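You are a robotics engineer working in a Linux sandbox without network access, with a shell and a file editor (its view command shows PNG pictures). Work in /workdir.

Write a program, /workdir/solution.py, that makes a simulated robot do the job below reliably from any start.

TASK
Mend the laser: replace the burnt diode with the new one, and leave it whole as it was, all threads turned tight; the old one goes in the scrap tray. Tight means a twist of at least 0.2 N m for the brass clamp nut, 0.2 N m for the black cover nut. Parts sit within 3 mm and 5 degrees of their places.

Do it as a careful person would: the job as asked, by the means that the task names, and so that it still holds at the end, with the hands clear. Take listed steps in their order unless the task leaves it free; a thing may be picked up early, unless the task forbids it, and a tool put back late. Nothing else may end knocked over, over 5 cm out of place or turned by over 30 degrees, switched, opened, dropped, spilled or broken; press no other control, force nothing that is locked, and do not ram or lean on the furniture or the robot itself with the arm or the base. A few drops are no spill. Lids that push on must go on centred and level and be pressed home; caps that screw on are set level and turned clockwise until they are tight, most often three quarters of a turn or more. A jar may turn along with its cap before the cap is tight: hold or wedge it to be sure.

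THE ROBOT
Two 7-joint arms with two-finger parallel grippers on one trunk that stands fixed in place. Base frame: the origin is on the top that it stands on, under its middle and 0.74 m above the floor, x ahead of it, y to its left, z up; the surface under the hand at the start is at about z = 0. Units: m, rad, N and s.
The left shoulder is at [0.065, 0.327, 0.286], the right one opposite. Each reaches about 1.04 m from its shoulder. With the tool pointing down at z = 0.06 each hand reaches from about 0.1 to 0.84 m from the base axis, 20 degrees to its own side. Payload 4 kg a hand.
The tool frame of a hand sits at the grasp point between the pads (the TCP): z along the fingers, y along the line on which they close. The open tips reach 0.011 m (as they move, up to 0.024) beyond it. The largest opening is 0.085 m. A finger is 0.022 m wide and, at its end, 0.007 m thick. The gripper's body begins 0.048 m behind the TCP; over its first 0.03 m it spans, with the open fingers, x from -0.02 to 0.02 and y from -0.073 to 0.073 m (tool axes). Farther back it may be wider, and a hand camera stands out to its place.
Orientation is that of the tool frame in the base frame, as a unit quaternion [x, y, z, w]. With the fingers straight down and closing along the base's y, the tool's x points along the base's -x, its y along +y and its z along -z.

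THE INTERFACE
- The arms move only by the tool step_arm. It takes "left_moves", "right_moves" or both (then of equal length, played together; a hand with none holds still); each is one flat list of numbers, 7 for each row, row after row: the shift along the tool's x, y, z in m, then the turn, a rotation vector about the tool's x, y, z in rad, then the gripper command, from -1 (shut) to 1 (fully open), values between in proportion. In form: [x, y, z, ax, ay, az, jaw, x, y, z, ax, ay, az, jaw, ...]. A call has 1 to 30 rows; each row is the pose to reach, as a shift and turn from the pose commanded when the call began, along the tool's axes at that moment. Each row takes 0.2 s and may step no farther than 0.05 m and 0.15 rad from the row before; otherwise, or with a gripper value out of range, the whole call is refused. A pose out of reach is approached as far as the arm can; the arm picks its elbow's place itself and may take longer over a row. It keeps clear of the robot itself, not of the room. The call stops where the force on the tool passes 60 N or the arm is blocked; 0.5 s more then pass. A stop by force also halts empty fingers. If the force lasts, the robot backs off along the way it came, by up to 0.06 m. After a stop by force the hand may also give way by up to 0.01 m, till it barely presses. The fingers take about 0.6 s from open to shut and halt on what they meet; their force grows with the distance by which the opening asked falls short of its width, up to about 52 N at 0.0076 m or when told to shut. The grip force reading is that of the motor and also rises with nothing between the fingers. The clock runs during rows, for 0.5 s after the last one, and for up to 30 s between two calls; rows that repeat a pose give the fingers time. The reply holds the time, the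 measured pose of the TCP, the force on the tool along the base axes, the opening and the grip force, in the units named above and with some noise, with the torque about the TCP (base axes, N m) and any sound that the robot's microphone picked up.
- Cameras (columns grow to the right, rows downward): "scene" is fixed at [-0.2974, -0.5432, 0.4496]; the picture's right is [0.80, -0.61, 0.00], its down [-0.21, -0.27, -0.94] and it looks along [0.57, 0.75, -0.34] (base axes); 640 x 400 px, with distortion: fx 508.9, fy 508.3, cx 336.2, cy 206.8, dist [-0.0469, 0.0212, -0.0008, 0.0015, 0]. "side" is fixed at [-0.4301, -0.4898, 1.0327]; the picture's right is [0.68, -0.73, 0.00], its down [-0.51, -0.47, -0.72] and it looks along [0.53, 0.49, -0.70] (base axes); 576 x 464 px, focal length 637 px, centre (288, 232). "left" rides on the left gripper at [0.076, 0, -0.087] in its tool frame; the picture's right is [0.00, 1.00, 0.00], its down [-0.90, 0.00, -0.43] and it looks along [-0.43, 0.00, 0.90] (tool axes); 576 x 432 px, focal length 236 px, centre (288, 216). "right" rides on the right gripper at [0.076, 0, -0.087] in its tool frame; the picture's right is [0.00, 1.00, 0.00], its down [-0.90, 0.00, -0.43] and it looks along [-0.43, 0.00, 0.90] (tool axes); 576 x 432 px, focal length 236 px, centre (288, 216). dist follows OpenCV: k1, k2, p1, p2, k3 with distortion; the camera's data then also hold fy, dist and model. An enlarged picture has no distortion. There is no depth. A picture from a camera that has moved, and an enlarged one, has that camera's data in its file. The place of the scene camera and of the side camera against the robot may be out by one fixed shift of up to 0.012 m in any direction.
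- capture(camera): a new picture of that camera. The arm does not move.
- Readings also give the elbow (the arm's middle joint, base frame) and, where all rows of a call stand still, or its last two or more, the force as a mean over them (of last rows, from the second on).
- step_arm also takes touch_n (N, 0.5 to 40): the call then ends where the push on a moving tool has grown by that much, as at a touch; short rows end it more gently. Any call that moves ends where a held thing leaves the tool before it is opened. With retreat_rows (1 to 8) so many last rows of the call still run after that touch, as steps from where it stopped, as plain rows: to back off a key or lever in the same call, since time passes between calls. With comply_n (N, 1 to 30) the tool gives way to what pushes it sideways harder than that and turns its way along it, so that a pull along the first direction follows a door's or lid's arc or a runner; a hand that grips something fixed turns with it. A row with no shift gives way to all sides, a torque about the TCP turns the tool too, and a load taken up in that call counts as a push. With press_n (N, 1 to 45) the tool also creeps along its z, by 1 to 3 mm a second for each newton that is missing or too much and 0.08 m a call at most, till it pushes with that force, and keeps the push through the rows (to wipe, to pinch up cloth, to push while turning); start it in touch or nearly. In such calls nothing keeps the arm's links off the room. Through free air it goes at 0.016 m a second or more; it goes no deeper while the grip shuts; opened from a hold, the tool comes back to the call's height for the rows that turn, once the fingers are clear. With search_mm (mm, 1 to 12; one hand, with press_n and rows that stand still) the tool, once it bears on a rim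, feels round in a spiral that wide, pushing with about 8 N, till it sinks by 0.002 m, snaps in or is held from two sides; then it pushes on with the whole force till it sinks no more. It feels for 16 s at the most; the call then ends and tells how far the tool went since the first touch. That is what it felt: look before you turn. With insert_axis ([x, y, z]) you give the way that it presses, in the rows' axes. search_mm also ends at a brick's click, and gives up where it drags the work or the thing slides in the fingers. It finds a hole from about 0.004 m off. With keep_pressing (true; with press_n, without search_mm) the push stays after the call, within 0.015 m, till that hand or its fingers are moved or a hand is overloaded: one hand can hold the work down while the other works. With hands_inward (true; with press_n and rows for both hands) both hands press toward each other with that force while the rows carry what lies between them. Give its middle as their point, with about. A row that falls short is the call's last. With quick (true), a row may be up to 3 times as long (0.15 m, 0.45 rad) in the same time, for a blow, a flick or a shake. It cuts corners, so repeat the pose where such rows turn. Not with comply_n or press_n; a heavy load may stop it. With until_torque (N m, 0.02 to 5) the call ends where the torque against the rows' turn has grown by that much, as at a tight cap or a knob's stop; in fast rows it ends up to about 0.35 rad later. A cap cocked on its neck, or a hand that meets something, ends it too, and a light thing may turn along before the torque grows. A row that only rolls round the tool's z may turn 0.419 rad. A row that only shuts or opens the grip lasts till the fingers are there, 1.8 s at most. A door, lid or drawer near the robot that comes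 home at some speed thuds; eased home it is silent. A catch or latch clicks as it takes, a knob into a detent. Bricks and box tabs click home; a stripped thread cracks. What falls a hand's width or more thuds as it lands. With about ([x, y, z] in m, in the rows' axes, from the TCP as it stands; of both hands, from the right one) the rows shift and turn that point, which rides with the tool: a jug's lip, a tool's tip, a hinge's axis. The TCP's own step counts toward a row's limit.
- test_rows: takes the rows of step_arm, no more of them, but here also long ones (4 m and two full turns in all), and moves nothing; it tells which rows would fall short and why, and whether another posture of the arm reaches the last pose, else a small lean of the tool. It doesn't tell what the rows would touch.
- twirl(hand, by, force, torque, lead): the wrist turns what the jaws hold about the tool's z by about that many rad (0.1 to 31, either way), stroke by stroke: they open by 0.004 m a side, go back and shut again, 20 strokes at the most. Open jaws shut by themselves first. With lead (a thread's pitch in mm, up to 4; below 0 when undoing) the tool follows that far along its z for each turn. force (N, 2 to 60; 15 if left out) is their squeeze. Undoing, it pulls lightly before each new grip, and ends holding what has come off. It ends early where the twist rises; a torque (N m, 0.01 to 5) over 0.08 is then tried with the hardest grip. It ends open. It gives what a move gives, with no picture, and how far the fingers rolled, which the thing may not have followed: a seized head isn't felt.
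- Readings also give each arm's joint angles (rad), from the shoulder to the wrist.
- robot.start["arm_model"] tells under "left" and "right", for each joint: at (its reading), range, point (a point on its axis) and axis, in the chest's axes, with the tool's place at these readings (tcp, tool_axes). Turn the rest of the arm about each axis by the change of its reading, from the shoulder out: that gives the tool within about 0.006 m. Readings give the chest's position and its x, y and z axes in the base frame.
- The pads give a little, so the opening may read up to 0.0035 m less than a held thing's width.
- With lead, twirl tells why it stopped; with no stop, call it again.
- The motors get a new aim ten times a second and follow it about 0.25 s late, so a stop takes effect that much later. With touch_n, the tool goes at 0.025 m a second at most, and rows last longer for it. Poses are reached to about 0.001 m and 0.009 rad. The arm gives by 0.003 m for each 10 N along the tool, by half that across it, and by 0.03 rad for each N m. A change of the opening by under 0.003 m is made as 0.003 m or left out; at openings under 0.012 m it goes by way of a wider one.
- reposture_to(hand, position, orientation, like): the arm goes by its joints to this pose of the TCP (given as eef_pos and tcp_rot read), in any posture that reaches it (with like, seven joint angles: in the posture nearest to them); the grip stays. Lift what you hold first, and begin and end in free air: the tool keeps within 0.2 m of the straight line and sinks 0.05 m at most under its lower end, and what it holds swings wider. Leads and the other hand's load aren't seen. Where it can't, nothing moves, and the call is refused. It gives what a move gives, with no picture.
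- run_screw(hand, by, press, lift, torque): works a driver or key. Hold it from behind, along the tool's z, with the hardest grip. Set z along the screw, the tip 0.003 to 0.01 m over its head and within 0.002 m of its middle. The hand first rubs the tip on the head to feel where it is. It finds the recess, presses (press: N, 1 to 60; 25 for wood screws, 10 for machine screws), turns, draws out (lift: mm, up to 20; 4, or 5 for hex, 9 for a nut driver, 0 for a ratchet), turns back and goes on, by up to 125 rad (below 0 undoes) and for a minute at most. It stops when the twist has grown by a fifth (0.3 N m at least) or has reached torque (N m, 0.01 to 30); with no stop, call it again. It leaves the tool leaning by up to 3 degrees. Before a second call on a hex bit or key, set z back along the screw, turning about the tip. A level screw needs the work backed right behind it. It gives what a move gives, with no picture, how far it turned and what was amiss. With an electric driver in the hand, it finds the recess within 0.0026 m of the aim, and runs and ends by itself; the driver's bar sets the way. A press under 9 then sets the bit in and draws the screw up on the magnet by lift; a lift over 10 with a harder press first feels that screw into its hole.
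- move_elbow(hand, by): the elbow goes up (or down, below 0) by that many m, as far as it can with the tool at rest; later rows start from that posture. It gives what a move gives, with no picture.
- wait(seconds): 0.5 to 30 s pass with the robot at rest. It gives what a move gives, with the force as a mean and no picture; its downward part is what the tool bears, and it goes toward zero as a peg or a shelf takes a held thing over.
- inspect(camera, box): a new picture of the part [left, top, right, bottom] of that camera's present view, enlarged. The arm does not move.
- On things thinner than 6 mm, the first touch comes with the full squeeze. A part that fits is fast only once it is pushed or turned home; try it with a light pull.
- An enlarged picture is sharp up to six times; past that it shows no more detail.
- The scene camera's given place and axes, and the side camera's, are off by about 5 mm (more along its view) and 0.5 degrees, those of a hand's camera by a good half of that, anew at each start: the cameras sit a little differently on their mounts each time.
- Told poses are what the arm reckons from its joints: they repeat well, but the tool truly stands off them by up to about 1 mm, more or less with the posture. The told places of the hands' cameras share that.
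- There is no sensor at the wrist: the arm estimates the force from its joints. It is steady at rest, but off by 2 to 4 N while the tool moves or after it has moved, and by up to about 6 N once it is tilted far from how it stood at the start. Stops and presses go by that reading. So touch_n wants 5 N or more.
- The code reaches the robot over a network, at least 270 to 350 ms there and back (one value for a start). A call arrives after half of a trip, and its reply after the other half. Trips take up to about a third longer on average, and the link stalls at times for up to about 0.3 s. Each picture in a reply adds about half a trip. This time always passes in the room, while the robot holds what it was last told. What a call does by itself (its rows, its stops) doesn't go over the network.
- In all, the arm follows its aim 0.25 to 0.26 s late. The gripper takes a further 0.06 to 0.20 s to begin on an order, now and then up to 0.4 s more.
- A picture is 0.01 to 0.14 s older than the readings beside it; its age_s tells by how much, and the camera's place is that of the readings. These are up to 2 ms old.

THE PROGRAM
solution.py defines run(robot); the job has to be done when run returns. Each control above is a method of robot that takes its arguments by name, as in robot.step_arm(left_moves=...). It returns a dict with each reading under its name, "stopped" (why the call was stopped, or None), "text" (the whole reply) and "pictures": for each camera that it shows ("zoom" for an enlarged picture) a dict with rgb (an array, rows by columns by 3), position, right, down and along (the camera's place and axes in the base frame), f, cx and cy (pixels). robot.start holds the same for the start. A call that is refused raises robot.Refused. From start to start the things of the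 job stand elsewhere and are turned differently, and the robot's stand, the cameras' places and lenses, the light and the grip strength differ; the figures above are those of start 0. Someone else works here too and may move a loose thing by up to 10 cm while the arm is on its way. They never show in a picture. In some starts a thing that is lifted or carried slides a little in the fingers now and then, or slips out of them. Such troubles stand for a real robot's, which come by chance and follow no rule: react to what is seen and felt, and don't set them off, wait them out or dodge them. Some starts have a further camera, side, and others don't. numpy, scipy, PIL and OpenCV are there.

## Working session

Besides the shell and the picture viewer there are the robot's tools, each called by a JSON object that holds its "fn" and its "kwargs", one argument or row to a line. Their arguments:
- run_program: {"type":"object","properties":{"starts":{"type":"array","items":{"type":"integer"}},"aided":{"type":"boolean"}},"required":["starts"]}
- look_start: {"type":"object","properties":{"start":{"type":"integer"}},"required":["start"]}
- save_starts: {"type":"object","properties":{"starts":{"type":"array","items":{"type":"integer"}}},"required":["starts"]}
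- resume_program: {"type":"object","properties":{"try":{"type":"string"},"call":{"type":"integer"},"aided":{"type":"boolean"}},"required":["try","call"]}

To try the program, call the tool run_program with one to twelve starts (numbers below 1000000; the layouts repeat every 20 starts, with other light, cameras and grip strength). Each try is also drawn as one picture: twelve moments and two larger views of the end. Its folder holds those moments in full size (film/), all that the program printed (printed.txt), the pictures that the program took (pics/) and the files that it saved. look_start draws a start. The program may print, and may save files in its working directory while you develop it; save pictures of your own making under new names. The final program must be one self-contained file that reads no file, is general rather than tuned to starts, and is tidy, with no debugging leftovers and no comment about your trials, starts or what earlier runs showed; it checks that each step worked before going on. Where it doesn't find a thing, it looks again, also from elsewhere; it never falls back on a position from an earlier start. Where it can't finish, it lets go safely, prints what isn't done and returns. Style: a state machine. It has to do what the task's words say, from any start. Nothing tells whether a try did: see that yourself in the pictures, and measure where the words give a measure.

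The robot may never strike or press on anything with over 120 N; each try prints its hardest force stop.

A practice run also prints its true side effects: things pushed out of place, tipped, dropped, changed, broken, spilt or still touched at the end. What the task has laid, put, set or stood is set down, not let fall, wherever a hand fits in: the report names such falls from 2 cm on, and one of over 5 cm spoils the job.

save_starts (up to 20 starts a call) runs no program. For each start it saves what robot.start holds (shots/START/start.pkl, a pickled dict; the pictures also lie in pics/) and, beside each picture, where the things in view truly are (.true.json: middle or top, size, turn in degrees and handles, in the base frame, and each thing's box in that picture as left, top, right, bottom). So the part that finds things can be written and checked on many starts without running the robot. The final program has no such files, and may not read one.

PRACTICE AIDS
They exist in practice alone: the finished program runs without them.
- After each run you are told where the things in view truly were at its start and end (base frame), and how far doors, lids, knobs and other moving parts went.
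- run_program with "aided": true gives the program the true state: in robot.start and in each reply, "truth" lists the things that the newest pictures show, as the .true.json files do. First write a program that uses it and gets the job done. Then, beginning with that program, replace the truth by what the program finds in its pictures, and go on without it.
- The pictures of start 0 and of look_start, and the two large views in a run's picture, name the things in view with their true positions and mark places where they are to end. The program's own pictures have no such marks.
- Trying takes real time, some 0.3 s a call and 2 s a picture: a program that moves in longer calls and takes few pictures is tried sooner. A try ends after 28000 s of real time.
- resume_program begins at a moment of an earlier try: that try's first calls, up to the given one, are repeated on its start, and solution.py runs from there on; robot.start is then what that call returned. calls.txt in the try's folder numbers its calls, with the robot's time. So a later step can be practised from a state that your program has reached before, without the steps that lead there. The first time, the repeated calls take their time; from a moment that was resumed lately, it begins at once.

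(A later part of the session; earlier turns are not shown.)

```bash
cd /workdir; ls; ls src v; wc -l src/*; cat build.sh; cat lg.sh
```

```text
__pycache__
build.sh
dev.py
last.sh
lg.sh
mont.py
pics
runs
shots
solution.py
src
start0
v
src:
a_geom.py
b_shapes.py
b_zhand.py
c_view.py
d_arm.py
e_bench.py
f_job.py
z_dev.py

v:
a.jpg
a.png
b.jpg
b1.jpg
b2.jpg
b3.jpg
e1.py
ed.py
layouts.py
left0.jpg
left1.jpg
m0.npy
m1.py
m2.py
reg.py
right0.jpg
right1.jpg
scene0.jpg
scene1.jpg
show_views.py
side0.jpg
side1.jpg
src_021
src_025
sv.py
t1.py
t2.py
t3.py
t4.py
t5.py
t6.py
t7.py
vz.py
  159 src/a_geom.py
  226 src/b_shapes.py
   51 src/b_zhand.py
  274 src/c_view.py
  161 src/d_arm.py
  204 src/e_bench.py
  608 src/f_job.py
  101 src/z_dev.py
 1784 total
#!/bin/bash
# build.sh [dev]
cd /workdir; cat src/[a-y]_*.py > solution.py; [ "$1" = dev ] && cat src/z_dev.py >> solution.py; python3 -m py_compile solution.py && wc -l solution.py
#!/bin/bash
# lg.sh run from_call to_call : compact log
awk -v a=${2:-0} -v b=${3:-99999} '{c=substr($1,2)+0; if(c>=a&&c<=b)print}' runs/$1/log.txt | grep -v "${X:-roll \|pull \|NEXT\|standing}" | sed -e 's/black cover nut/BNUT/;s/brass clamp nut/YNUT/;s/ truth / T/;s/, /,/g;s/ at (/ (/;s/|y-\?0\.0 /|/g' | cut -c1-${C:-170}
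```

```bash
cd /workdir; cat src/a_geom.py src/b_shapes.py src/b_zhand.py
```

```text
"""Replace the laser's burnt diode.

The right arm does the work, guided by its hand camera. Lengths are in m and
angles in rad; a pose is a 4 x 4 matrix in the base frame unless said otherwise.
"""
import copy
import functools
import itertools
import re
from collections import namedtuple
from enum import Enum

import cv2
import numpy as np
from scipy.spatial.transform import Rotation

DEG = np.pi / 180


# ---------------------------------------------------------------- geometry

def pose(shift=(0, 0, 0), turn=(0, 0, 0)):
    """The pose with this origin and this rotation vector."""
    result = np.eye(4)
    result[:3, :3] = cv2.Rodrigues(np.array(turn, float))[0]
    result[:3, 3] = shift
    return result


def level(x, y, z, yaw=0.0):
    return pose((x, y, z), (0, 0, yaw))


def downward(x, y, z, yaw=0.0, lean=0.0):
    """A tool pose with the fingers down. At yaw 0 the camera is on the -x side;
    a lean lifts the camera."""
    return level(x, y, z, yaw) @ pose(turn=(0, np.pi + lean, 0))


def upright(tool, most=27 * DEG):
    """A tool pose with its lean cut down to an angle."""
    lean = np.arcsin(tool[2, 0])
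    return tool @ pose(turn=(0, np.clip(lean, -most, most) - lean, 0))


def inverse(frame):
    result = np.eye(4)
    result[:3, :3] = frame[:3, :3].T
    result[:3, 3] = -frame[:3, :3].T @ frame[:3, 3]
    return result


def carry(frame, points):
    return np.asarray(points, float) @ frame[:3, :3].T + frame[:3, 3]


def shifted(frame, x=0.0, y=0.0, z=0.0):
    return pose((x, y, z)) @ frame


def at_height(frame, z):
    return shifted(frame, z=z - frame[2, 3])


def turn_of(frame):
    return Rotation.from_matrix(frame[:3, :3]).as_rotvec()


def yaw_of(frame):
    """The heading of a frame, taken from its y axis."""
    return np.arctan2(-frame[0, 1], frame[1, 1])


def tilt_of(frame):
    return np.arccos(np.clip(frame[2, 2], -1, 1))


def wrap(angle, period=2 * np.pi):
    return (angle + period / 2) % period - period / 2


def gap(a, b):
    """Distance and angle between two poses."""
    return np.linalg.norm(a[:3, 3] - b[:3, 3]), np.linalg.norm(turn_of(inverse(a) @ b))


def blend(start, end, share, spin=0.0):
    """The pose that share of the way; `spin` of its turn is made about the vertical."""
    rest = turn_of(inverse(level(0, 0, 0, spin) @ start) @ end)
    result = level(0, 0, 0, spin * share) @ start @ pose(turn=rest * share)
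    result[:3, 3] = start[:3, 3] + share * (end[:3, 3] - start[:3, 3])
    return result


def corners(xs, ys, zs):
    return np.array([(x, y, z) for x in xs for y in ys for z in zs], float)


def grid(x, y, z, half, cell):
    steps = np.arange(-round(half / cell), round(half / cell) + 1) * cell
    return np.stack(np.broadcast_arrays(x + steps[None], y + steps[:, None], z), axis=-1)


# ------------------------------------------------------------------ shapes
# An edge is an array of rows (point, direction); a block is a set of points
# that span a convex solid.

def line(start, end, step=0.002):
    start, end = np.array(start, float), np.array(end, float)
    length = np.linalg.norm(end - start)
    count = max(2, round(length / step))
    points = start + np.outer((np.arange(count) + 0.5) / count, end - start)
    return np.hstack([points, np.tile((end - start) / length, (count, 1))])


def rectangle(size_x, size_y, z, x=0.0, corner=0.001, step=0.002):
    a, b = size_x / 2, size_y / 2
    return np.vstack([line((x + s * a, corner - b, z), (x + s * a, b - corner, z), step) for s in (1, -1)]
                     + [line((x - a + corner, s * b, z), (x + a - corner, s * b, z), step) for s in (1, -1)])


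def circle(radius, z, x=0.0, y=0.0, count=20, around=0.0, span=np.pi):
    t = around + span * (2 * (np.arange(count) + 0.5) / count - 1)
    return np.column_stack([x + radius * np.cos(t), y + radius * np.sin(t), np.full(count, z),
                            -np.sin(t), np.cos(t), np.zeros(count)])


def moved(frame, edges):
    return np.hstack([carry(frame, edges[:, :3]), edges[:, 3:] @ frame[:3, :3].T])


def box(half_x, half_y, top, x=0.0, y=0.0, foot=0.0):
    return corners((x - half_x, x + half_x), (y - half_y, y + half_y), (foot, top))


def drum(radius, top, x=0.0, y=0.0, foot=0.0):
    return np.vstack([circle(radius, z, x, y, 16)[:, :3] for z in (foot, top)])


def tint(hue, width, least=0.25):
    """A function that rates colours from 0 to 1 by how near they come to that hue (degrees)."""
    def rate(rgb):
        hsv = cv2.cvtColor(rgb / 255, cv2.COLOR_RGB2HSV)
        near = np.clip((width - np.abs(wrap(hsv[..., 0] - hue, 360))) / 8 + 0.5, 0, 1)
        return near * np.clip((hsv[..., 1] - least) / 0.12 + 0.5, 0, 1) * (hsv[..., 2] > 0.06)
    return rate


red, green, yellow, teal = tint(357, 22), tint(143, 22, 0.3), tint(48, 16, 0.4), tint(187, 24, 0.1)


def warm(rgb):
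    """Brass and copper, which glare to white."""
    return np.maximum(tint(35, 28, 0.2)(rgb), rgb[..., 0] > 240)


def black(rgb):
    top, low = rgb.max(axis=-1), rgb.min(axis=-1)
    return ((top < 60) | (top < 190) & (top - low < 0.25 * top)).astype(np.float32)


# ------------------------------------------------------------------- parts

BASE, DECK = 0.014, 0.03        # heights of the laser's two plates
LASER_BLOCKS = (
    [box(0.0715, 0.115, BASE), box(0.043, 0.049, DECK), box(0.012, 0.013, 0.032, -0.025, -0.031),
     box(0.004, 0.006, 0.037, -0.025, -0.031), carry(level(0.018, -0.033, 0, -0.56), box(0.014, 0.0045, 0.057)),
     drum(0.003, 0.069, -0.011, 0.016), drum(0.006, 0.05, -0.034, 0.016), drum(0.0025, 0.058, -0.034, 0.016)]
    + [drum(radius, top, 0, y) for y in (-0.068, 0.068) for radius, top in ((0.003, 0.122), (0.006, 0.022))]
    + [box(0.013, 0.003, 0.034, 0.018, y) for y in (0.001, 0.031)]
    + [box(0.002, 0.003, 0.043, x, y) for x in (0.007, 0.029) for y in (0.001, 0.031)]
    + [box(0.006, 0.0015, 0.042, 0.018, y) for y in (-0.0115, 0.0435)])
HALF_TURN = level(0, 0, 0, np.pi)


class Part:
    """A thing of the job. Its frame has the laser's axes when it is in place."""
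    blocks = ()                 # its body
    face = None                 # points that span what has its colour
    outline = None              # its edges
    period = np.pi              # the turn after which it looks the same, 0 if round
    freedom = (1, 1, 1)         # which of its axes a turn can be seen about
    attitudes = ((0, 0, 0),)    # the ways it may lie, as rotation vectors, the likeliest first
    rests = ((2, 0, 0),)        # how it can rest: an axis, its angle from the vertical, the tumbles to right it
    grip = None                 # the tool's usual pose in its frame
    width = opening = 0.0       # of the fingers: on it, and on the way to it
    lift = 0.0                  # how far it must rise to come clear of its seat

    def __init__(self, name, colour, seat=None, spare=0.0):
        self.name, self.colour = name, colour
        self.seat = seat        # its place in the laser's frame
        self.spare = spare      # room to be left around it on the bench
        self.home = None        # its pose on the laser
        self.place = None       # its pose as last seen
        self.hull = np.vstack(self.blocks)
        low, high = self.hull.min(axis=0), self.hull.max(axis=0)
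        self.middle, self.half, self.foot = (low + high) / 2, (high - low) / 2, low[2]
        self.radius = max(self.half[:2])
        self.is_tall = self.half[2] > 0.025

    def edges(self, eye):
        """The edges that show from a point in its frame."""
        return self.outline

    def usual_grips(self):
        """Pairs of its pose and the tool's in its frame, to take it as it stands level."""
        return [(self.place, self.grip), (self.place, self.grip @ HALF_TURN)]

    def pinches(self):
        """Other ways to hold it: its pose, a frame in it that lies between the pads
        with y from one to the other, and the width there."""
        return []

    def can_mount(self, held):
        """Whether it can be put in its seat as it is held."""
        return held[2, 2] < -0.97

    def disorder(self, up):
        """How far it is from lying right, in tumbles, with `up` as the vertical in its frame."""
        return np.min([tumbles + np.abs(np.arccos(np.clip(up[..., axis], -1, 1)) - angle * DEG) / (25 * DEG)
                       for axis, angle, tumbles in self.rests], axis=0)

    def turned(self, frame, yaws):
        """The poses with its middle at the origin that lie like `frame`, turned by these yaws."""
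        if self.period == 0 and abs(frame[2, 2]) > 0.97:
            yaws = (0,)
        return [level(0, 0, 0, yaw) @ shifted(frame, *-carry(frame, self.middle)) for yaw in yaws]


class Cover(Part):
    blocks = (box(0.058, 0.085, 0.089), box(0.007, 0.026, 0.111))
    outline = np.vstack([rectangle(0.116, 0.17, 0.089, step=0.004)]
                        + [rectangle(0.0222, 0.0702, 0.0894, x=x, step=0.004) for x in (-0.036, 0.036)])
    face = outline[:, :3]
    grip, width, opening, lift = downward(0, 0, 0.116, -90 * DEG), 0.014, 0.03, 0.011


class Shield(Part):
    blocks = (box(0.049, 0.055, 0.065), drum(0.01, 0.083))
    outline = np.vstack([rectangle(0.0963, 0.1082, 0.065, step=0.003), circle(0.009, 0.083, count=16)])
    face = outline[:-16, :3]
    grip, width, opening, lift = downward(0, 0, 0.0905, -105 * DEG), 0.0196, 0.032, 0.009


class Tray(Part):
    floor = 0.004
    blocks = ([box(0.055, 0.045, floor)] + [box(0.003, 0.045, 0.025, x=x) for x in (-0.052, 0.052)]
              + [box(0.055, 0.003, 0.025, y=y) for y in (-0.042, 0.042)])
    outline = rectangle(0.11, 0.09, 0.025, corner=0.014, step=0.003)
    face = outline[:, :3]


class Nut(Part):
    """A knurled disc on a boss."""
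    drums = ((0.0128, 0.005, 0.015), (0.0065, 0.0, 0.005))
    blocks = [drum(radius, top, foot=foot) for radius, foot, top in drums]
    face = blocks[0]
    period, freedom = 0, (1, 1, 0)
    attitudes = [(0, tilt * DEG, 0) for tilt in (0, 90, 180, 35, 62, 120, 150)]
    rests = ((2, 0, 0), (2, 90, 1), (2, 180, 2))
    grip, width, opening, lift = downward(0, 0, 0.0285), 0.0256, 0.035, 0.012

    def edges(self, eye):
        towards, aside = np.arctan2(eye[1], eye[0]), np.hypot(eye[0], eye[1])
        slant = aside / np.linalg.norm(eye)
        edges = [circle(0.0033, 0.015 * (eye[2] > 0))] if slant < 0.95 else []
        for radius, foot, top in self.drums:
            for z, inner in ((foot, eye[2] < foot), (top, eye[2] > top)):
                edges.append(circle(radius - 0.0003 * inner, z + 0.0004 * (not inner) * np.sign(foot + top - 2 * z),
                                    count=round(radius * 1600), around=towards, span=1.3))
                if inner:
                    edges.append(circle(radius, z, count=round(radius * 2200), around=towards + np.pi, span=1.55))
            if slant > 0.6:
                for x, y in circle(radius, 0, count=2, around=towards, span=2 * np.arccos(radius / aside))[:, :2]:
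                    edges.append(line((x, y, foot + 0.001), (x, y, top - 0.001), 0.0008))
        edges = np.vstack(edges)
        sight = edges[:, None, :3] + np.arange(0.001, 0.03, 0.001)[:, None] * eye / np.linalg.norm(eye)
        out, z = np.hypot(sight[..., 0], sight[..., 1]), sight[..., 2]
        hidden = [(out < radius - 0.0004) & (foot + 0.0004 < z) & (z < top - 0.0004) for radius, foot, top in self.drums]
        return edges[~np.any(hidden, axis=(0, 2))]

    def usual_grips(self):
        return [(level(*self.place[:3, 3], yaw * DEG), self.grip) for yaw in (-90, -135, -45, 180, -10, 90)]

    def pinches(self):
        first = np.arctan2(self.place[2, 1], self.place[2, 0])
        spins = [self.place @ level(0, 0, 0, first + step * 15 * DEG) for step in range(24)]
        return [(spin, pose((0, 0, 0.01)), self.width) for spin in spins if abs(spin[2, 1]) < 0.2]

    def can_mount(self, held):
        return held[2, 2] < -np.cos(4.5 * DEG) and abs(carry(held, (0, 0, 0.01))[0]) < 0.002


class Bar(Part):
    """The clamp bar, alike on both faces; its origin is under the hole for the stud."""
    pin = -0.0231
    blocks = (box(0.034, 0.0078, 0.009, x=0.003),)
    face = blocks[0]
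    period = 2 * np.pi
    attitudes = [(roll * DEG, pitch * DEG, 0) for roll, pitch in (
        (0, 0), (90, 0), (40, 0), (-40, 0), (0, 22), (0, -22), (0, 45), (0, -45))]
    rests = ((2, 0, 0), (2, 180, 0), (1, 0, 1), (1, 180, 1))
    grip, width, opening, lift = downward(-0.01, 0, 0.026), 0.0157, 0.023, 0.021

    def edges(self, eye):
        if eye[2] < 0.0045:
            flip = pose((0, 0, 0.009), (np.pi, 0, 0))
            return moved(flip, self.edges(carry(flip, eye) + (0, 0, 1e-9)))
        side, slant = np.sign(eye[1]) * 0.0075, abs(eye[1] / eye[2])
        rails = [(-side, 0.0087), (side, 0.0087)] + [(side, 0.0003)] * int(slant > 0.45)
        edges = [line((start, y, z), (end, y, z), 0.0012)
                 for start, end in ((0.007, 0.036), (-0.017, -0.007)) for y, z in rails[int(slant > 6):]]
        if slant > 0.45:
            y = side * np.sign(0.037 - eye[0])
            edges += [line((x, y, 0.001), (x, y, 0.008), 0.0008) for x, y in ((0.0372, y), (-0.031, 0))]
        if slant < 2.5:
            z = 0.0088 * (eye[0] < 0.037)
            edges += [circle(0.0079, 0.0083, x=self.pin, count=6, around=way * np.pi / 2, span=0.3) for way in (1, -1)]
            edges += [circle(0.0078, 0.0007 if eye[0] < self.pin else 0.0087, x=self.pin, around=np.pi, span=1.19),
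                      line((0.0372, -0.006, z), (0.0372, 0.006, z), 0.0008),
                      circle(0.0036, 0.0083), circle(0.0031, 0.0083, x=self.pin)]
        return np.vstack(edges)

    def pinches(self):
        roll, width = (0, self.width) if abs(self.place[2, 1]) < abs(self.place[2, 2]) else (np.pi / 2, 0.009)
        pinches = [(pose((x, 0, 0.0045), (roll, 0, 0)), width) for x in (-0.023, -0.01, 0.003, 0.017, 0.03)]
        pinches.append((level(*self.middle, np.pi / 2), 0.068))
        return [(self.place, frame @ turn, width) for frame, width in pinches for turn in (np.eye(4), HALF_TURN)]

    def can_mount(self, held):
        return held[2, 2] < -0.98 and abs(held[1, 1]) > 0.98 and abs(inverse(held)[0, 3] + 0.01) < 0.007


class Diode(Part):
    """Its red end lies at +y."""
    along = pose(turn=(-np.pi / 2, 0, 0))
    blocks = (carry(along, drum(0.0081, 0.025, foot=-0.025)),)
    face = carry(along, drum(0.007, 0.025, foot=0.018))
    period, freedom = 2 * np.pi, (1, 0, 1)
    attitudes = [(pitch * DEG, 0, 0) for pitch in (0, 90, 22, -22, 50, -50, -90)]
    rests = ((1, 90, 0), (1, 0, 1), (1, 180, 1))
    grip = downward(0, 0, 0, -90 * DEG, 25 * DEG) @ pose((0.0045, 0, -0.021))
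    width, opening, lift = 0.0156, 0.024, 0.012

    def edges(self, eye):
        eye = carry(inverse(self.along), eye)
        towards, aside = np.arctan2(eye[1], eye[0]), max(np.hypot(eye[0], eye[1]), 0.02)
        edges = [line((x, y, start), (x, y, end), step)
                 for x, y in circle(0.008, 0, count=2, around=towards, span=2 * np.arccos(0.008 / aside))[:, :2]
                 for start, end, step in ((-0.0232, -0.0186, 0.0007), (-0.018, 0.0165, 0.002), (0.019, 0.024, 0.0005))]
        for z, radius, count in ((0.025, 0.0074, 16), (0.0182, 0.0078, 14), (-0.0184, 0.008, 14),
                                 (-0.0234, 0.008, 8), (-0.025, 0.0073, 8)):
            beyond = abs(z) > 0.024 and eye[2] / z > 1
            edges.append(circle(radius, z, count=count, around=towards + np.pi * beyond, span=1.1))
        return moved(self.along, np.vstack(edges))

    def usual_grips(self):
        return [(self.place, self.grip)]

    def pinches(self):
        rolls = np.arange(6) * 30 * DEG if abs(self.place[2, 1]) > 0.95 else (0,)
        pinches = [(level(0, y, 0, np.pi / 2), self.width) for y in np.arange(-3, 4) * 0.007] + [(np.eye(4), 0.05)]
        return [(self.place @ pose(turn=(0, roll, 0)), frame @ turn, width)
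                for roll in rolls for frame, width in pinches for turn in (np.eye(4), HALF_TURN)]

    def can_mount(self, held):
        """The fingers have to go between the prongs of its saddles."""
        tool = inverse(held)
        lean = np.arctan2(tool[1, 2], -tool[2, 2])
        _, y, z = carry(tool, (-0.011, 0, 0.024))
        return (tool[0, 1] > 0.9 and 0.25 < lean < 0.55 and z < -0.002
                and y + z * np.tan(lean) > -0.0098 and y - z / np.tan(lean) < 0.0098)


def make_parts():
    return dict(
        near_nut=Nut("black cover nut", black, (0, -0.068, 0.103)),
        far_nut=Nut("black cover nut", black, (0, 0.068, 0.103)),
        cover=Cover("red cover", red, (0, 0, BASE)),
        shield=Shield("heat shield", warm, (0, 0, BASE)),
        brass_nut=Nut("brass clamp nut", warm, (-0.011, 0.016, 0.059)),
        bar=Bar("clamp bar", green, (-0.011, 0.016, 0.05)),
        burnt=Diode("burnt diode", red, (0.018, 0.016, 0.042)),
        diode=Diode("new diode", red, (0.018, 0.016, 0.042), spare=0.1),
        tray=Tray("scrap tray", yellow, spare=0.1))


# -------------------------------------------------------------------- hand
# All in the tool frame.

CAMERA = np.array([[0, -0.90283, -0.43, 0.0762],
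                   [1, 0, 0, 0],
                   [0, -0.43, 0.90283, -0.0867],
                   [0, 0, 0, 1]])
WRIST = (0, 0, -0.31)
BODY_BLOCKS = [corners((-0.04, 0.04), (-0.042, 0.042), (-0.36, -0.075)),
               corners((-0.055, -0.03), (-0.022, 0.022), (-0.11, -0.066)),
               corners((0.03, 0.1), (-0.022, 0.022), (-0.115, -0.07)),
               corners((0.03, 0.078), (-0.048, 0.048), (-0.16, -0.125))]


def tip_of(opening):
    """How far the fingertips reach at an opening."""
    return np.sqrt(0.0568 ** 2 - (opening / 2 - 0.0053) ** 2) - 0.0322


def finger_blocks(opening):
    """Blocks of eight corners that enclose the fingers and their links."""
    half, tip = opening / 2, tip_of(opening)
    blocks = [corners((-0.03, 0.03), (-0.05, 0.05), (-0.08, -0.05))]
    for s in (1, -1):
        blocks.append(corners((-0.011, 0.0113), (s * (half - 0.0003), s * (half + 0.0077)), (tip - 0.04, tip)))
        blocks.append(np.vstack([
            corners((-0.011, 0.0115), (s * half, s * (half + 0.016)), (tip - 0.02,)),
            corners((-0.014, 0.015), (s * half, s * (half + 0.02)), (tip - 0.038,))]))
        blocks.append(np.vstack([
            corners((-0.02, 0.02), (s * (half + 0.0005), s * (half + 0.028)), (tip - 0.037,)),
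            corners((-0.02, 0.02), (s * 0.008, s * (0.06 + 0.3 * half)), (-0.056,))]))
    return blocks


def skin(block, step):
    """Points about `step` apart on the faces of a block of eight corners."""
    block = block.reshape(2, 2, 2, 3)
    counts = [int(np.linalg.norm(np.diff(block, axis=axis), axis=-1).max() / step) + 2 for axis in range(3)]
    weights = [np.column_stack([np.linspace(1, 0, count), np.linspace(0, 1, count)]) for count in counts]
    outer = np.ones(counts, bool)
    outer[1:-1, 1:-1, 1:-1] = False
    return np.einsum("ai,bj,ck,ijkd->abcd", *weights, block)[outer]


@functools.lru_cache(maxsize=None)
def hand_points(width, opening):
    """Points on the hand as it closes from an opening to a width."""
    blocks = finger_blocks(opening) + finger_blocks(width + 0.001)[1::3] + BODY_BLOCKS
    return np.vstack([skin(block, np.clip((tip_of(opening) - block[:, 2].max()) / 6, 0.003, 0.016)) for block in blocks])
```

```bash
cd /workdir; cat src/c_view.py src/d_arm.py
```

```text
# ------------------------------------------------------------------ vision

FOCAL, PICTURE = 236.3, np.array([576, 432])


class View:
    """A picture of the hand camera, with the poses of the camera and the tool."""

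    def __init__(self, picture, opening, mount):
        self.rgb = np.asarray(picture["rgb"], np.float32)
        self.focal = picture["f"]
        self.centre = np.array([picture["cx"], picture["cy"]]) - 0.5
        self.told = np.eye(4)
        self.told[:3] = np.column_stack([picture[key] for key in ("right", "down", "along", "position")])
        self.tool, self.opening = self.told @ inverse(CAMERA), opening
        self.blurred = {}
        self.remount(mount)

    def remount(self, mount):
        """Apply the measured error of the camera's mounting."""
        self.camera = self.told @ mount
        self.eye = self.camera[:3, 3]
        self.clear = np.zeros(self.rgb.shape[:2], np.uint8)
        self.clear[3:-3, 3:-3] = 1
        for block in finger_blocks(self.opening):
            self.hide(carry(self.tool, block))

    def hide(self, points):
        """Leave out the part of the picture that these points span."""
        pixels = np.clip(self.project(points), -20000, 20000)
        cv2.fillConvexPoly(self.clear, cv2.convexHull(np.round(pixels).astype(np.int32)), 0)

    def project(self, points, camera=None):
        camera = self.camera if camera is None else camera
        local = (points - camera[:3, 3]) @ camera[:3, :3]
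        return self.focal * local[..., :2] / np.maximum(local[..., 2:], 0.004) + self.centre

    def scale(self, point):
        """Pixels per metre at that point."""
        return self.focal / max((point - self.eye) @ self.camera[:3, 2], 0.02)

    def sample(self, pixels, blur=0.0):
        blur = round(blur * 2) / 2
        if blur not in self.blurred:
            self.blurred[blur] = cv2.GaussianBlur(self.rgb, (0, 0), blur) if blur else self.rgb
        return cv2.remap(self.blurred[blur], pixels.astype(np.float32), None, cv2.INTER_LINEAR,
                         borderMode=cv2.BORDER_REPLICATE)

    def sees(self, pixels):
        return cv2.remap(self.clear, pixels.astype(np.float32), None, cv2.INTER_NEAREST) > 0

    def plan(self, points, cell):
        """The colours at a grid of points that are `cell` apart, and which are in sight."""
        pixels = self.project(points)
        middle = points[points.shape[0] // 2, points.shape[1] // 2]
        return self.sample(pixels, min(0.4 * cell * self.scale(middle), 6)), self.sees(pixels)

    def match(self, edges, reach):
        """Find the picture's edge next to each model point, within `reach` of it.

        Gives the points that are in sight, the edges' normals, the pixels found,
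        their weights and the reach in pixels."""
        pixels = self.project(edges[:, :3])
        along = self.project(edges[:, :3] + 1e-4 * edges[:, 3:]) - pixels
        along /= np.linalg.norm(along, axis=1, keepdims=True) + 1e-12
        normal = along[:, ::-1] * (1, -1)
        span = max(reach * self.scale(edges[:, :3].mean(axis=0)), 1.5)
        step = max(span / 8, 0.5)
        offsets = np.arange(-round(span / step) - 2, round(span / step) + 3) * step
        rays = pixels[:, None] + normal[:, None] * offsets[:, None]
        seen = self.sees(rays[:, [2, len(offsets) // 2, -3]]).all(axis=1)
        blur = max(step, 0.9)
        profile = sum(self.sample(rays + s * blur * along[:, None], blur) for s in (-1.5, 0, 1.5)) / 3
        gain = 8 / np.sqrt(profile.mean(axis=1, keepdims=True) + 8) * blur / step
        slope = np.linalg.norm((profile[:, 2:] - profile[:, :-2]) * gain, axis=2)
        left, peak, right = slope[:, :-2], slope[:, 1:-1], slope[:, 2:]
        merit = (peak >= left) * (peak > right) * peak / (peak + 25) * np.exp(-(offsets[2:-2] / span) ** 2)
        rows, best = np.arange(len(edges)), merit.argmax(axis=1)
        left, peak, right = left[rows, best], peak[rows, best], right[rows, best]
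        fine = np.clip((right - left) / np.maximum(4 * peak - 2 * left - 2 * right, 1e-6), -0.5, 0.5)
        found = pixels + normal * (offsets[2:-2][best] + fine * step)[:, None]
        weight = np.clip((peak - 3) / 8, 0, 1) * (merit[rows, best] > 0)
        return edges[seen, :3], normal[seen], found[seen], weight[seen], span


def align(shape, views, start, slack, reaches=(0.003, 0.0018, 0.001, 0.0006), mount_slack=None):
    """Fit a shape's edges to the views.

    `shape(eye)` gives the edges seen from a point in the part's frame, and `slack`
    how far each of the six coordinates of `start` may be off, in that frame. With
    `mount_slack`, an error of the camera's mounting is fitted along with them.
    Gives the pose, the share of its edges that were met, and the mounting error."""
    slack = np.array(list(slack) + list(mount_slack or [0] * 6), float)
    free = np.flatnonzero(slack)
    state = np.zeros(12)

    def poses(values):
        return start @ pose(values[:3], values[3:6]), pose(values[6:9], values[9:])

    def misses(values):
        part, error = poses(values)
        return np.concatenate([((view.project(carry(part, points), view.camera @ error) - found) * normal).sum(axis=1) / span
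                               for view, (points, normal, found, _, span) in zip(views, matches)])

    for reach in np.repeat(reaches, 2):
        part, error = poses(state)
        matches, total = [], 0
        for view in views:
            seen_as = view.camera @ inverse(view.camera @ error) @ part
            edges = shape(carry(inverse(seen_as), view.eye))
            points, *rest = view.match(moved(seen_as, edges), reach)
            matches.append((carry(inverse(seen_as), points), *rest))
            total += len(edges)
        weight = np.concatenate([match[3] for match in matches])
        if len(weight) < 0.25 * total:
            return start, 0.0, np.eye(4)
        miss = misses(state)
        change = np.column_stack([(misses(state + 1e-5 * np.eye(12)[i]) - miss) / 1e-5 * slack[i] for i in free])
        offset, step = state[free] / slack[free], np.zeros(len(free))
        for spread in (1.0, 0.5, 0.3, 0.3):
            trust = 4 * weight / (1 + ((miss + change @ step) / spread) ** 2) ** 2
            step = -np.linalg.solve(change.T @ (change * trust[:, None]) + np.eye(len(free)),
                                    change.T @ (trust * miss) + offset)
        state[free] += step * slack[free]
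    part, error = poses(state)
    return part, float(np.mean(weight * (np.abs(misses(state)) < 0.6))), error


def search(part, view, around, radius, turns, cell, count=1, allowed=None):
    """The likeliest poses of a part, with their scores, by the directions of its edges and
    the colour of its face. Each is one of the `turns`, set level with a point and within
    `radius` of it, on a cell that is allowed."""
    eye = view.eye - around
    models = [moved(turn, part.edges(carry(inverse(turn), eye))) for turn in turns]
    height = np.median(np.vstack(models)[:, 2])
    middle = round((np.linalg.norm(part.half) + 0.005) / cell)
    points = grid(*around[:2], around[2] + height, radius + (middle + 1) * cell, cell)
    rgb, seen = view.plan(points, cell)
    dx, dy = (cv2.Sobel(np.sqrt(rgb + 8), cv2.CV_32F, *order) for order in ((1, 0), (0, 1)))
    field = np.dstack([(dx * dx - dy * dy).sum(axis=2), 2 * (dx * dy).sum(axis=2)])
    field *= (seen / (np.linalg.norm(field, axis=2) + 12))[..., None]
    layers = np.dstack([cv2.GaussianBlur(field, (0, 0), 0.8), part.colour(rgb) * seen, teal(rgb) * seen])

    def flat(model):
        """Where points show on the plan, in cells from the middle of the stencil."""
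        return (eye + (model - eye) * ((height - eye[2]) / (model[:, 2:] - eye[2])))[:, :2] / cell

    def cells(model):
        return np.clip(np.round(flat(model)).astype(np.int32) + middle, 0, 2 * middle)

    def spot(model):
        """Weighs what lies within an outline against a band around it."""
        inner = cv2.fillConvexPoly(np.zeros((2 * middle + 1,) * 2, np.uint8), cv2.convexHull(cells(model)), 1)
        band = cv2.dilate(inner, np.ones((2 * round(0.004 / cell) + 1,) * 2, np.uint8)) - inner
        return inner / inner.sum() - band / max(band.sum(), 1)

    scores = []
    for turn, edges in zip(turns, models):
        x, y = (flat(edges[:, :3] + 1e-4 * edges[:, 3:]) - flat(edges[:, :3])).T
        angle = 2 * np.arctan2(y, x)
        stencil = np.zeros((2 * middle + 1, 2 * middle + 1, 4), np.float32)
        np.add.at(stencil[..., :2], tuple(cells(edges[:, :3]).T[::-1]),
                  np.column_stack([-np.cos(angle), -np.sin(angle)]) / len(edges))
        stencil[..., 2] = 0.45 * spot(carry(turn, part.face))
        stencil[..., 3] = -0.4 * spot(edges[:, :3])
        scores.append(cv2.matchTemplate(layers.astype(np.float32), stencil, cv2.TM_CCORR))
    points = points[middle:-middle, middle:-middle]
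    best, which = np.max(scores, axis=0), np.argmax(scores, axis=0)
    if allowed is not None:
        best[~value_at(allowed, points)] = -1
    poses = []
    for _ in range(count):
        row, column = np.unravel_index(best.argmax(), best.shape)
        poses.append((float(best[row, column]), shifted(turns[which[row, column]], *points[row, column, :2], around[2])))
        cv2.circle(best, (int(column), int(row)), round(0.02 / cell), -1, -1)
    return poses


def headings(part, cell, span=np.pi):
    """The yaws to try for a part, in a search with that size of cell."""
    step = min(2.5 * cell / part.radius, 0.4 if part.period == 0 else 0.2)
    span = min(span, part.period / 2 or np.pi)
    return np.linspace(-span, span, 2 * int(np.ceil(span / step)) + 1)


def colours_at(view, frame, points):
    """The colours at those points of a part that are in sight."""
    pixels = view.project(carry(frame, points))[None]
    return view.sample(pixels, 1.0)[view.sees(pixels)][None]


def inside(points):
    return np.vstack([points.mean(axis=0) + share * (points - points.mean(axis=0)) for share in (0.5, 0.7, 0.85)])


def looks_right(part, view, frame):
    """Whether the colours at that pose are the part's."""
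    colours = colours_at(view, frame, inside(part.face))
    return colours.size > 0 and part.colour(colours).mean() > 0.35


def is_burnt(view, frame):
    """Whether the diode at that pose has the dark brown body of the burnt one."""
    body = colours_at(view, frame, corners((-0.003, 0, 0.003), np.linspace(-0.016, 0.014, 8), (0,)))
    end = colours_at(view, frame, inside(Diode.face))
    if not body.size or not end.size:
        return None
    body_red, _, body_blue = np.median(body[0], axis=0)
    return bool(body_blue ** 2 < 0.21 * body_red * np.percentile(end[0, :, 0], 70))


def slack_of(part, shift, rise, tilt, yaw):
    return (shift, shift, rise, *np.multiply((tilt, tilt, yaw), part.freedom))


def recognise(part, view, guess, radius, span):
    """The pose of a part that lies much like a guess, within `radius` and `span` of it, or None."""
    cell = max(part.radius / 36, radius / 60, 0.0005)
    turns = part.turned(guess, headings(part, cell, span))
    starts = search(part, view, carry(guess, part.middle), radius, turns, cell, 2)
    fits = []
    for slack in (slack_of(part, 0.004, 0.002, 0.01, 0.1), slack_of(part, 0.004, 0.01, 0.15, 0.1)):
        for _, start in starts:
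            frame, share, _ = align(part.edges, [view], start, slack)
            if share > 0.62 and looks_right(part, view, frame):
                fits.append((share, frame))
                if share > 0.76:
                    return frame
    return max(fits, key=lambda fit: fit[0])[1] if fits else None


def locate(part, views, around, radius, floor=-1.0):
    """The pose of a part that may lie any way, with its middle within `radius`
    of a point and none of it under a height, or None."""
    cell = max(part.radius / 36, 0.0006)
    slack = slack_of(part, 0.006, 0.006, 0.25, 0.25)
    found, most = None, 0.0
    for attitude, view in itertools.product(part.attitudes, views):
        turns = part.turned(pose(turn=attitude), headings(part, cell))
        (_, start), = search(part, view, around, radius, turns, cell)
        frame, share, _ = align(part.edges, [view], start, slack)
        if share > 0.45 and len(views) > 1:
            frame, share, _ = align(part.edges, views, frame, slack, (0.004, 0.0025, 0.0015, 0.001, 0.0006))
        evidence = (share - 0.4) * np.sqrt(sum(len(part.edges(carry(inverse(frame), other.eye))) for other in views))
        if (share > 0.55 and evidence > most and looks_right(part, view, frame)
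                and carry(frame, part.hull)[:, 2].min() > floor - 0.003):
            found, most = frame, evidence
    return found


def pose_in_hand(part, view, held):
    """The pose of a held part in the tool frame, or None. Between the pads it can slide
    and pitch; the further a pose is from `held`, the better it has to fit the picture."""
    pivot = level(*carry(view.tool, (0, 0, 0.019)), yaw_of(view.tool))
    within = inverse(pivot) @ view.tool @ held

    def shape(eye):
        return moved(within, part.edges(carry(inverse(within), eye)))

    firm = (0.0001 + 0.0005 * part.is_tall, 0.0005, 0.004, 0.006, 0.02, 0.02)
    loose = (0.001, 0.0005, 0.005, 0.01, 0.1, 0.04)
    slides = (0, -0.005, 0.005)
    trials = [(0.02 * (z != 0), pose((0, 0, z)), firm) for z in slides]
    trials += [(0.1, pose((x, 0, z), (0, pitch, 0)), loose)
               for x in (0, 0.004, -0.004) for pitch in (0, 0.12, -0.12, 0.27, -0.27) for z in slides]
    found, best = None, 0.4
    for doubt, change, slack in trials:
        frame, share, _ = align(shape, [view], pivot @ change, slack)
        if share - doubt > best:
            found, best = inverse(view.tool) @ frame @ within, share - doubt
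        if best > 0.78:
            break
    return found

# --------------------------------------------------------------------- arm

OPEN = 0.085
SHOULDER = np.array([0.06, -0.33])
ROLL_LIMIT = 2.85               # of the last joint, with a margin
GIVE = 0.0018                   # the arm yields this much to a light push


class Trouble(Exception):
    """A step did not work; the part has to be looked for again."""


class Arm:
    """One arm, moved by poses in the base frame."""

    def __init__(self, robot, side):
        self.robot, self.side = robot, side
        self.jaw = 1.0
        self.mount = np.eye(4)
        self.read(robot.start)
        self.aim = self.tool

    def read(self, reply):
        self.tool = pose(reply[f"{self.side}_eef_pos"], Rotation.from_quat(reply[f"{self.side}_tcp_rot"]).as_rotvec())
        self.opening = reply[f"{self.side}_grip_width"]
        self.twist = reply[f"{self.side}_wrist_torque"][2]
        self.wrist = reply[f"{self.side}_joint angles"][6]
        self.stopped = reply.get("stopped")

    def rows(self, path):
        flat, last = [], np.zeros(3)
        for target in path:
            step = inverse(self.aim) @ target
            turn = turn_of(step)
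            other = turn * (1 - 2 * np.pi / max(np.linalg.norm(turn), 1e-9))
            last = min(turn, other, key=lambda vector: np.linalg.norm(vector - last))
            flat += [*step[:3, 3], *last, self.jaw]
        return {f"{self.side}_moves": [float(value) for value in flat]}

    def play(self, path, **options):
        """Run through these poses, a row each. False if the arm was stopped."""
        self.read(self.robot.step_arm(**self.rows(path), **options))
        self.aim = self.tool if self.stopped else path[-1]
        return not self.stopped

    def spins(self, targets):
        """For each leg, the turn about the vertical that keeps the last joint in its range."""
        wrist = self.wrist
        for start, end in zip([self.aim] + targets, targets):
            (x0, y0), (x1, y1) = start[:2, 3] - SHOULDER, end[:2, 3] - SHOULDER
            swing = wrap(np.arctan2(y1, x1) - np.arctan2(y0, x0))
            spin = wrap(yaw_of(end) - yaw_of(start))
            if abs(spin) > 0.3 and self.side == "right":
                spin = wrap(wrist + spin - swing) - wrist + swing
            wrist += spin - swing
            yield start, end, spin

    def path(self, targets, stride, turn_stride):
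        path = []
        for start, end, spin in self.spins(targets):
            turn = abs(spin) + gap(level(0, 0, 0, spin) @ start, end)[1]
            count = int(max(gap(start, end)[0] / stride, turn / turn_stride) + 0.999)
            path += [blend(start, end, (i + 1) / count, spin) for i in range(count)]
        return path or targets[-1:]

    def go(self, *targets, stride=0.03, **options):
        """Move straight from pose to pose through free air. False if it did not get there."""
        path = self.path(list(targets), stride, 0.12)
        for first in range(0, len(path), 24):
            if not self.play(path[first:first + 24], **options):
                return False
        if 0.003 < gap(self.aim, self.tool)[0] < 0.02:
            self.play([self.aim], **options)
        distance, angle = gap(self.aim, self.tool)
        self.aim = blend(self.aim, self.tool, 0.4 if distance < 0.0015 and angle < 0.012 else 1.0)
        return distance < 0.004 and angle < 0.03

    def must_go(self, *targets, **options):
        if not self.go(*targets, **options):
            raise Trouble(self.stopped or "a pose was out of reach")

    def reposture(self, target, like):
        """Go to a pose with joint angles like these, or else as the arm stands."""
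        try:
            self.read(self.robot.reposture_to(hand=self.side, position=target[:3, 3].tolist(), like=like,
                                              orientation=Rotation.from_matrix(target[:3, :3]).as_quat().tolist()))
            self.aim = self.tool
        except self.robot.Refused:
            self.go(target)

    def settle(self, target, point=(0, 0, 0.024), within=0.0004):
        """Go to a pose, until that point of the tool is over its place."""
        for _ in range(5):
            self.must_go(target)
            if np.linalg.norm((carry(self.tool, point) - carry(target, point))[:2]) < within:
                break

    def rows_in_reach(self, path):
        text = self.robot.test_rows(**self.rows(path))["text"]
        short = re.search(r"short\D*(\d+)", text)
        return int(short.group(1)) - 1 if short else len(path)

    def can_go(self, *targets):
        path = self.path(list(targets), 0.15, 0.6)
        return self.rows_in_reach(path) == len(path)

    def sink(self, target, beyond=0.003):
        """Lower the tool step by step until it bears on something, to `beyond` under
        a pose at most, and ease the push. Gives its height over that pose."""
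        while self.aim[2, 3] > target[2, 3] - beyond and self.tool[2, 3] - self.aim[2, 3] < GIVE:
            if not self.play([at_height(target, self.aim[2, 3] - 0.0015)]):
                raise Trouble(self.stopped)
        height = self.tool[2, 3]
        self.play([at_height(target, height - 0.0005)])
        return height - target[2, 3]

    def set_opening(self, opening):
        self.jaw = 2 * opening / OPEN - 1
        self.play([self.aim])

    def roll(self, angle, rise=0.0, rate=0.4, **options):
        """Turn the tool clockwise about its axis as seen from above. Gives the angle turned."""
        count = int(abs(angle) / rate) + 1
        start, before = self.aim, yaw_of(self.tool)
        wrist = self.wrist
        self.play([start @ pose((0, 0, -rise * share), (0, 0, angle * share))
                   for share in np.arange(1, count + 1) / count], **options)
        rough = wrist - self.wrist if self.stopped else angle
        return rough + wrap(before - yaw_of(self.tool) - rough)

    def roll_range(self, target):
        """How far the tool can roll either way at a pose, and still rise from there."""
        limits = []
        for way in (-1, 1):
            angles = way * np.arange(0, ROLL_LIMIT + way * self.wrist, 0.22)[:29]
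            count = self.rows_in_reach([target @ pose((0, 0, -0.035 * (row % 2)), (0, 0, angle))
                                        for row, angle in enumerate(angles)])
            limits.append(angles[-1] if count == len(angles) else angles[max(count - 2, 0)])
        return limits

    def steady_twist(self):
        """The twist about the vertical, as a mean of several readings at rest."""
        twists = []
        for _ in range(4):
            self.play([self.aim])
            twists.append(self.twist)
        return np.mean(twists)

    def look(self, point=None, radius=0.0):
        """A picture, enlarged to show `radius` around a point if one is given."""
        if point is not None:
            local = carry(inverse(self.tool @ CAMERA @ self.mount), point)
            half = max(FOCAL * radius / max(local[2], 0.02), 36) * PICTURE / PICTURE[1]
            if half[1] < PICTURE[1] / 2:
                middle = np.clip(FOCAL * local[:2] / local[2] + PICTURE / 2, half, PICTURE - half)
                box = [int(round(value)) for value in (*(middle - half), *(middle + half))]
                picture = self.robot.inspect(camera=self.side, box=box)["pictures"]["zoom"]
                return View(picture, self.opening, self.mount)
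        return View(self.robot.capture(camera=self.side)["pictures"][self.side], self.opening, self.mount)
```

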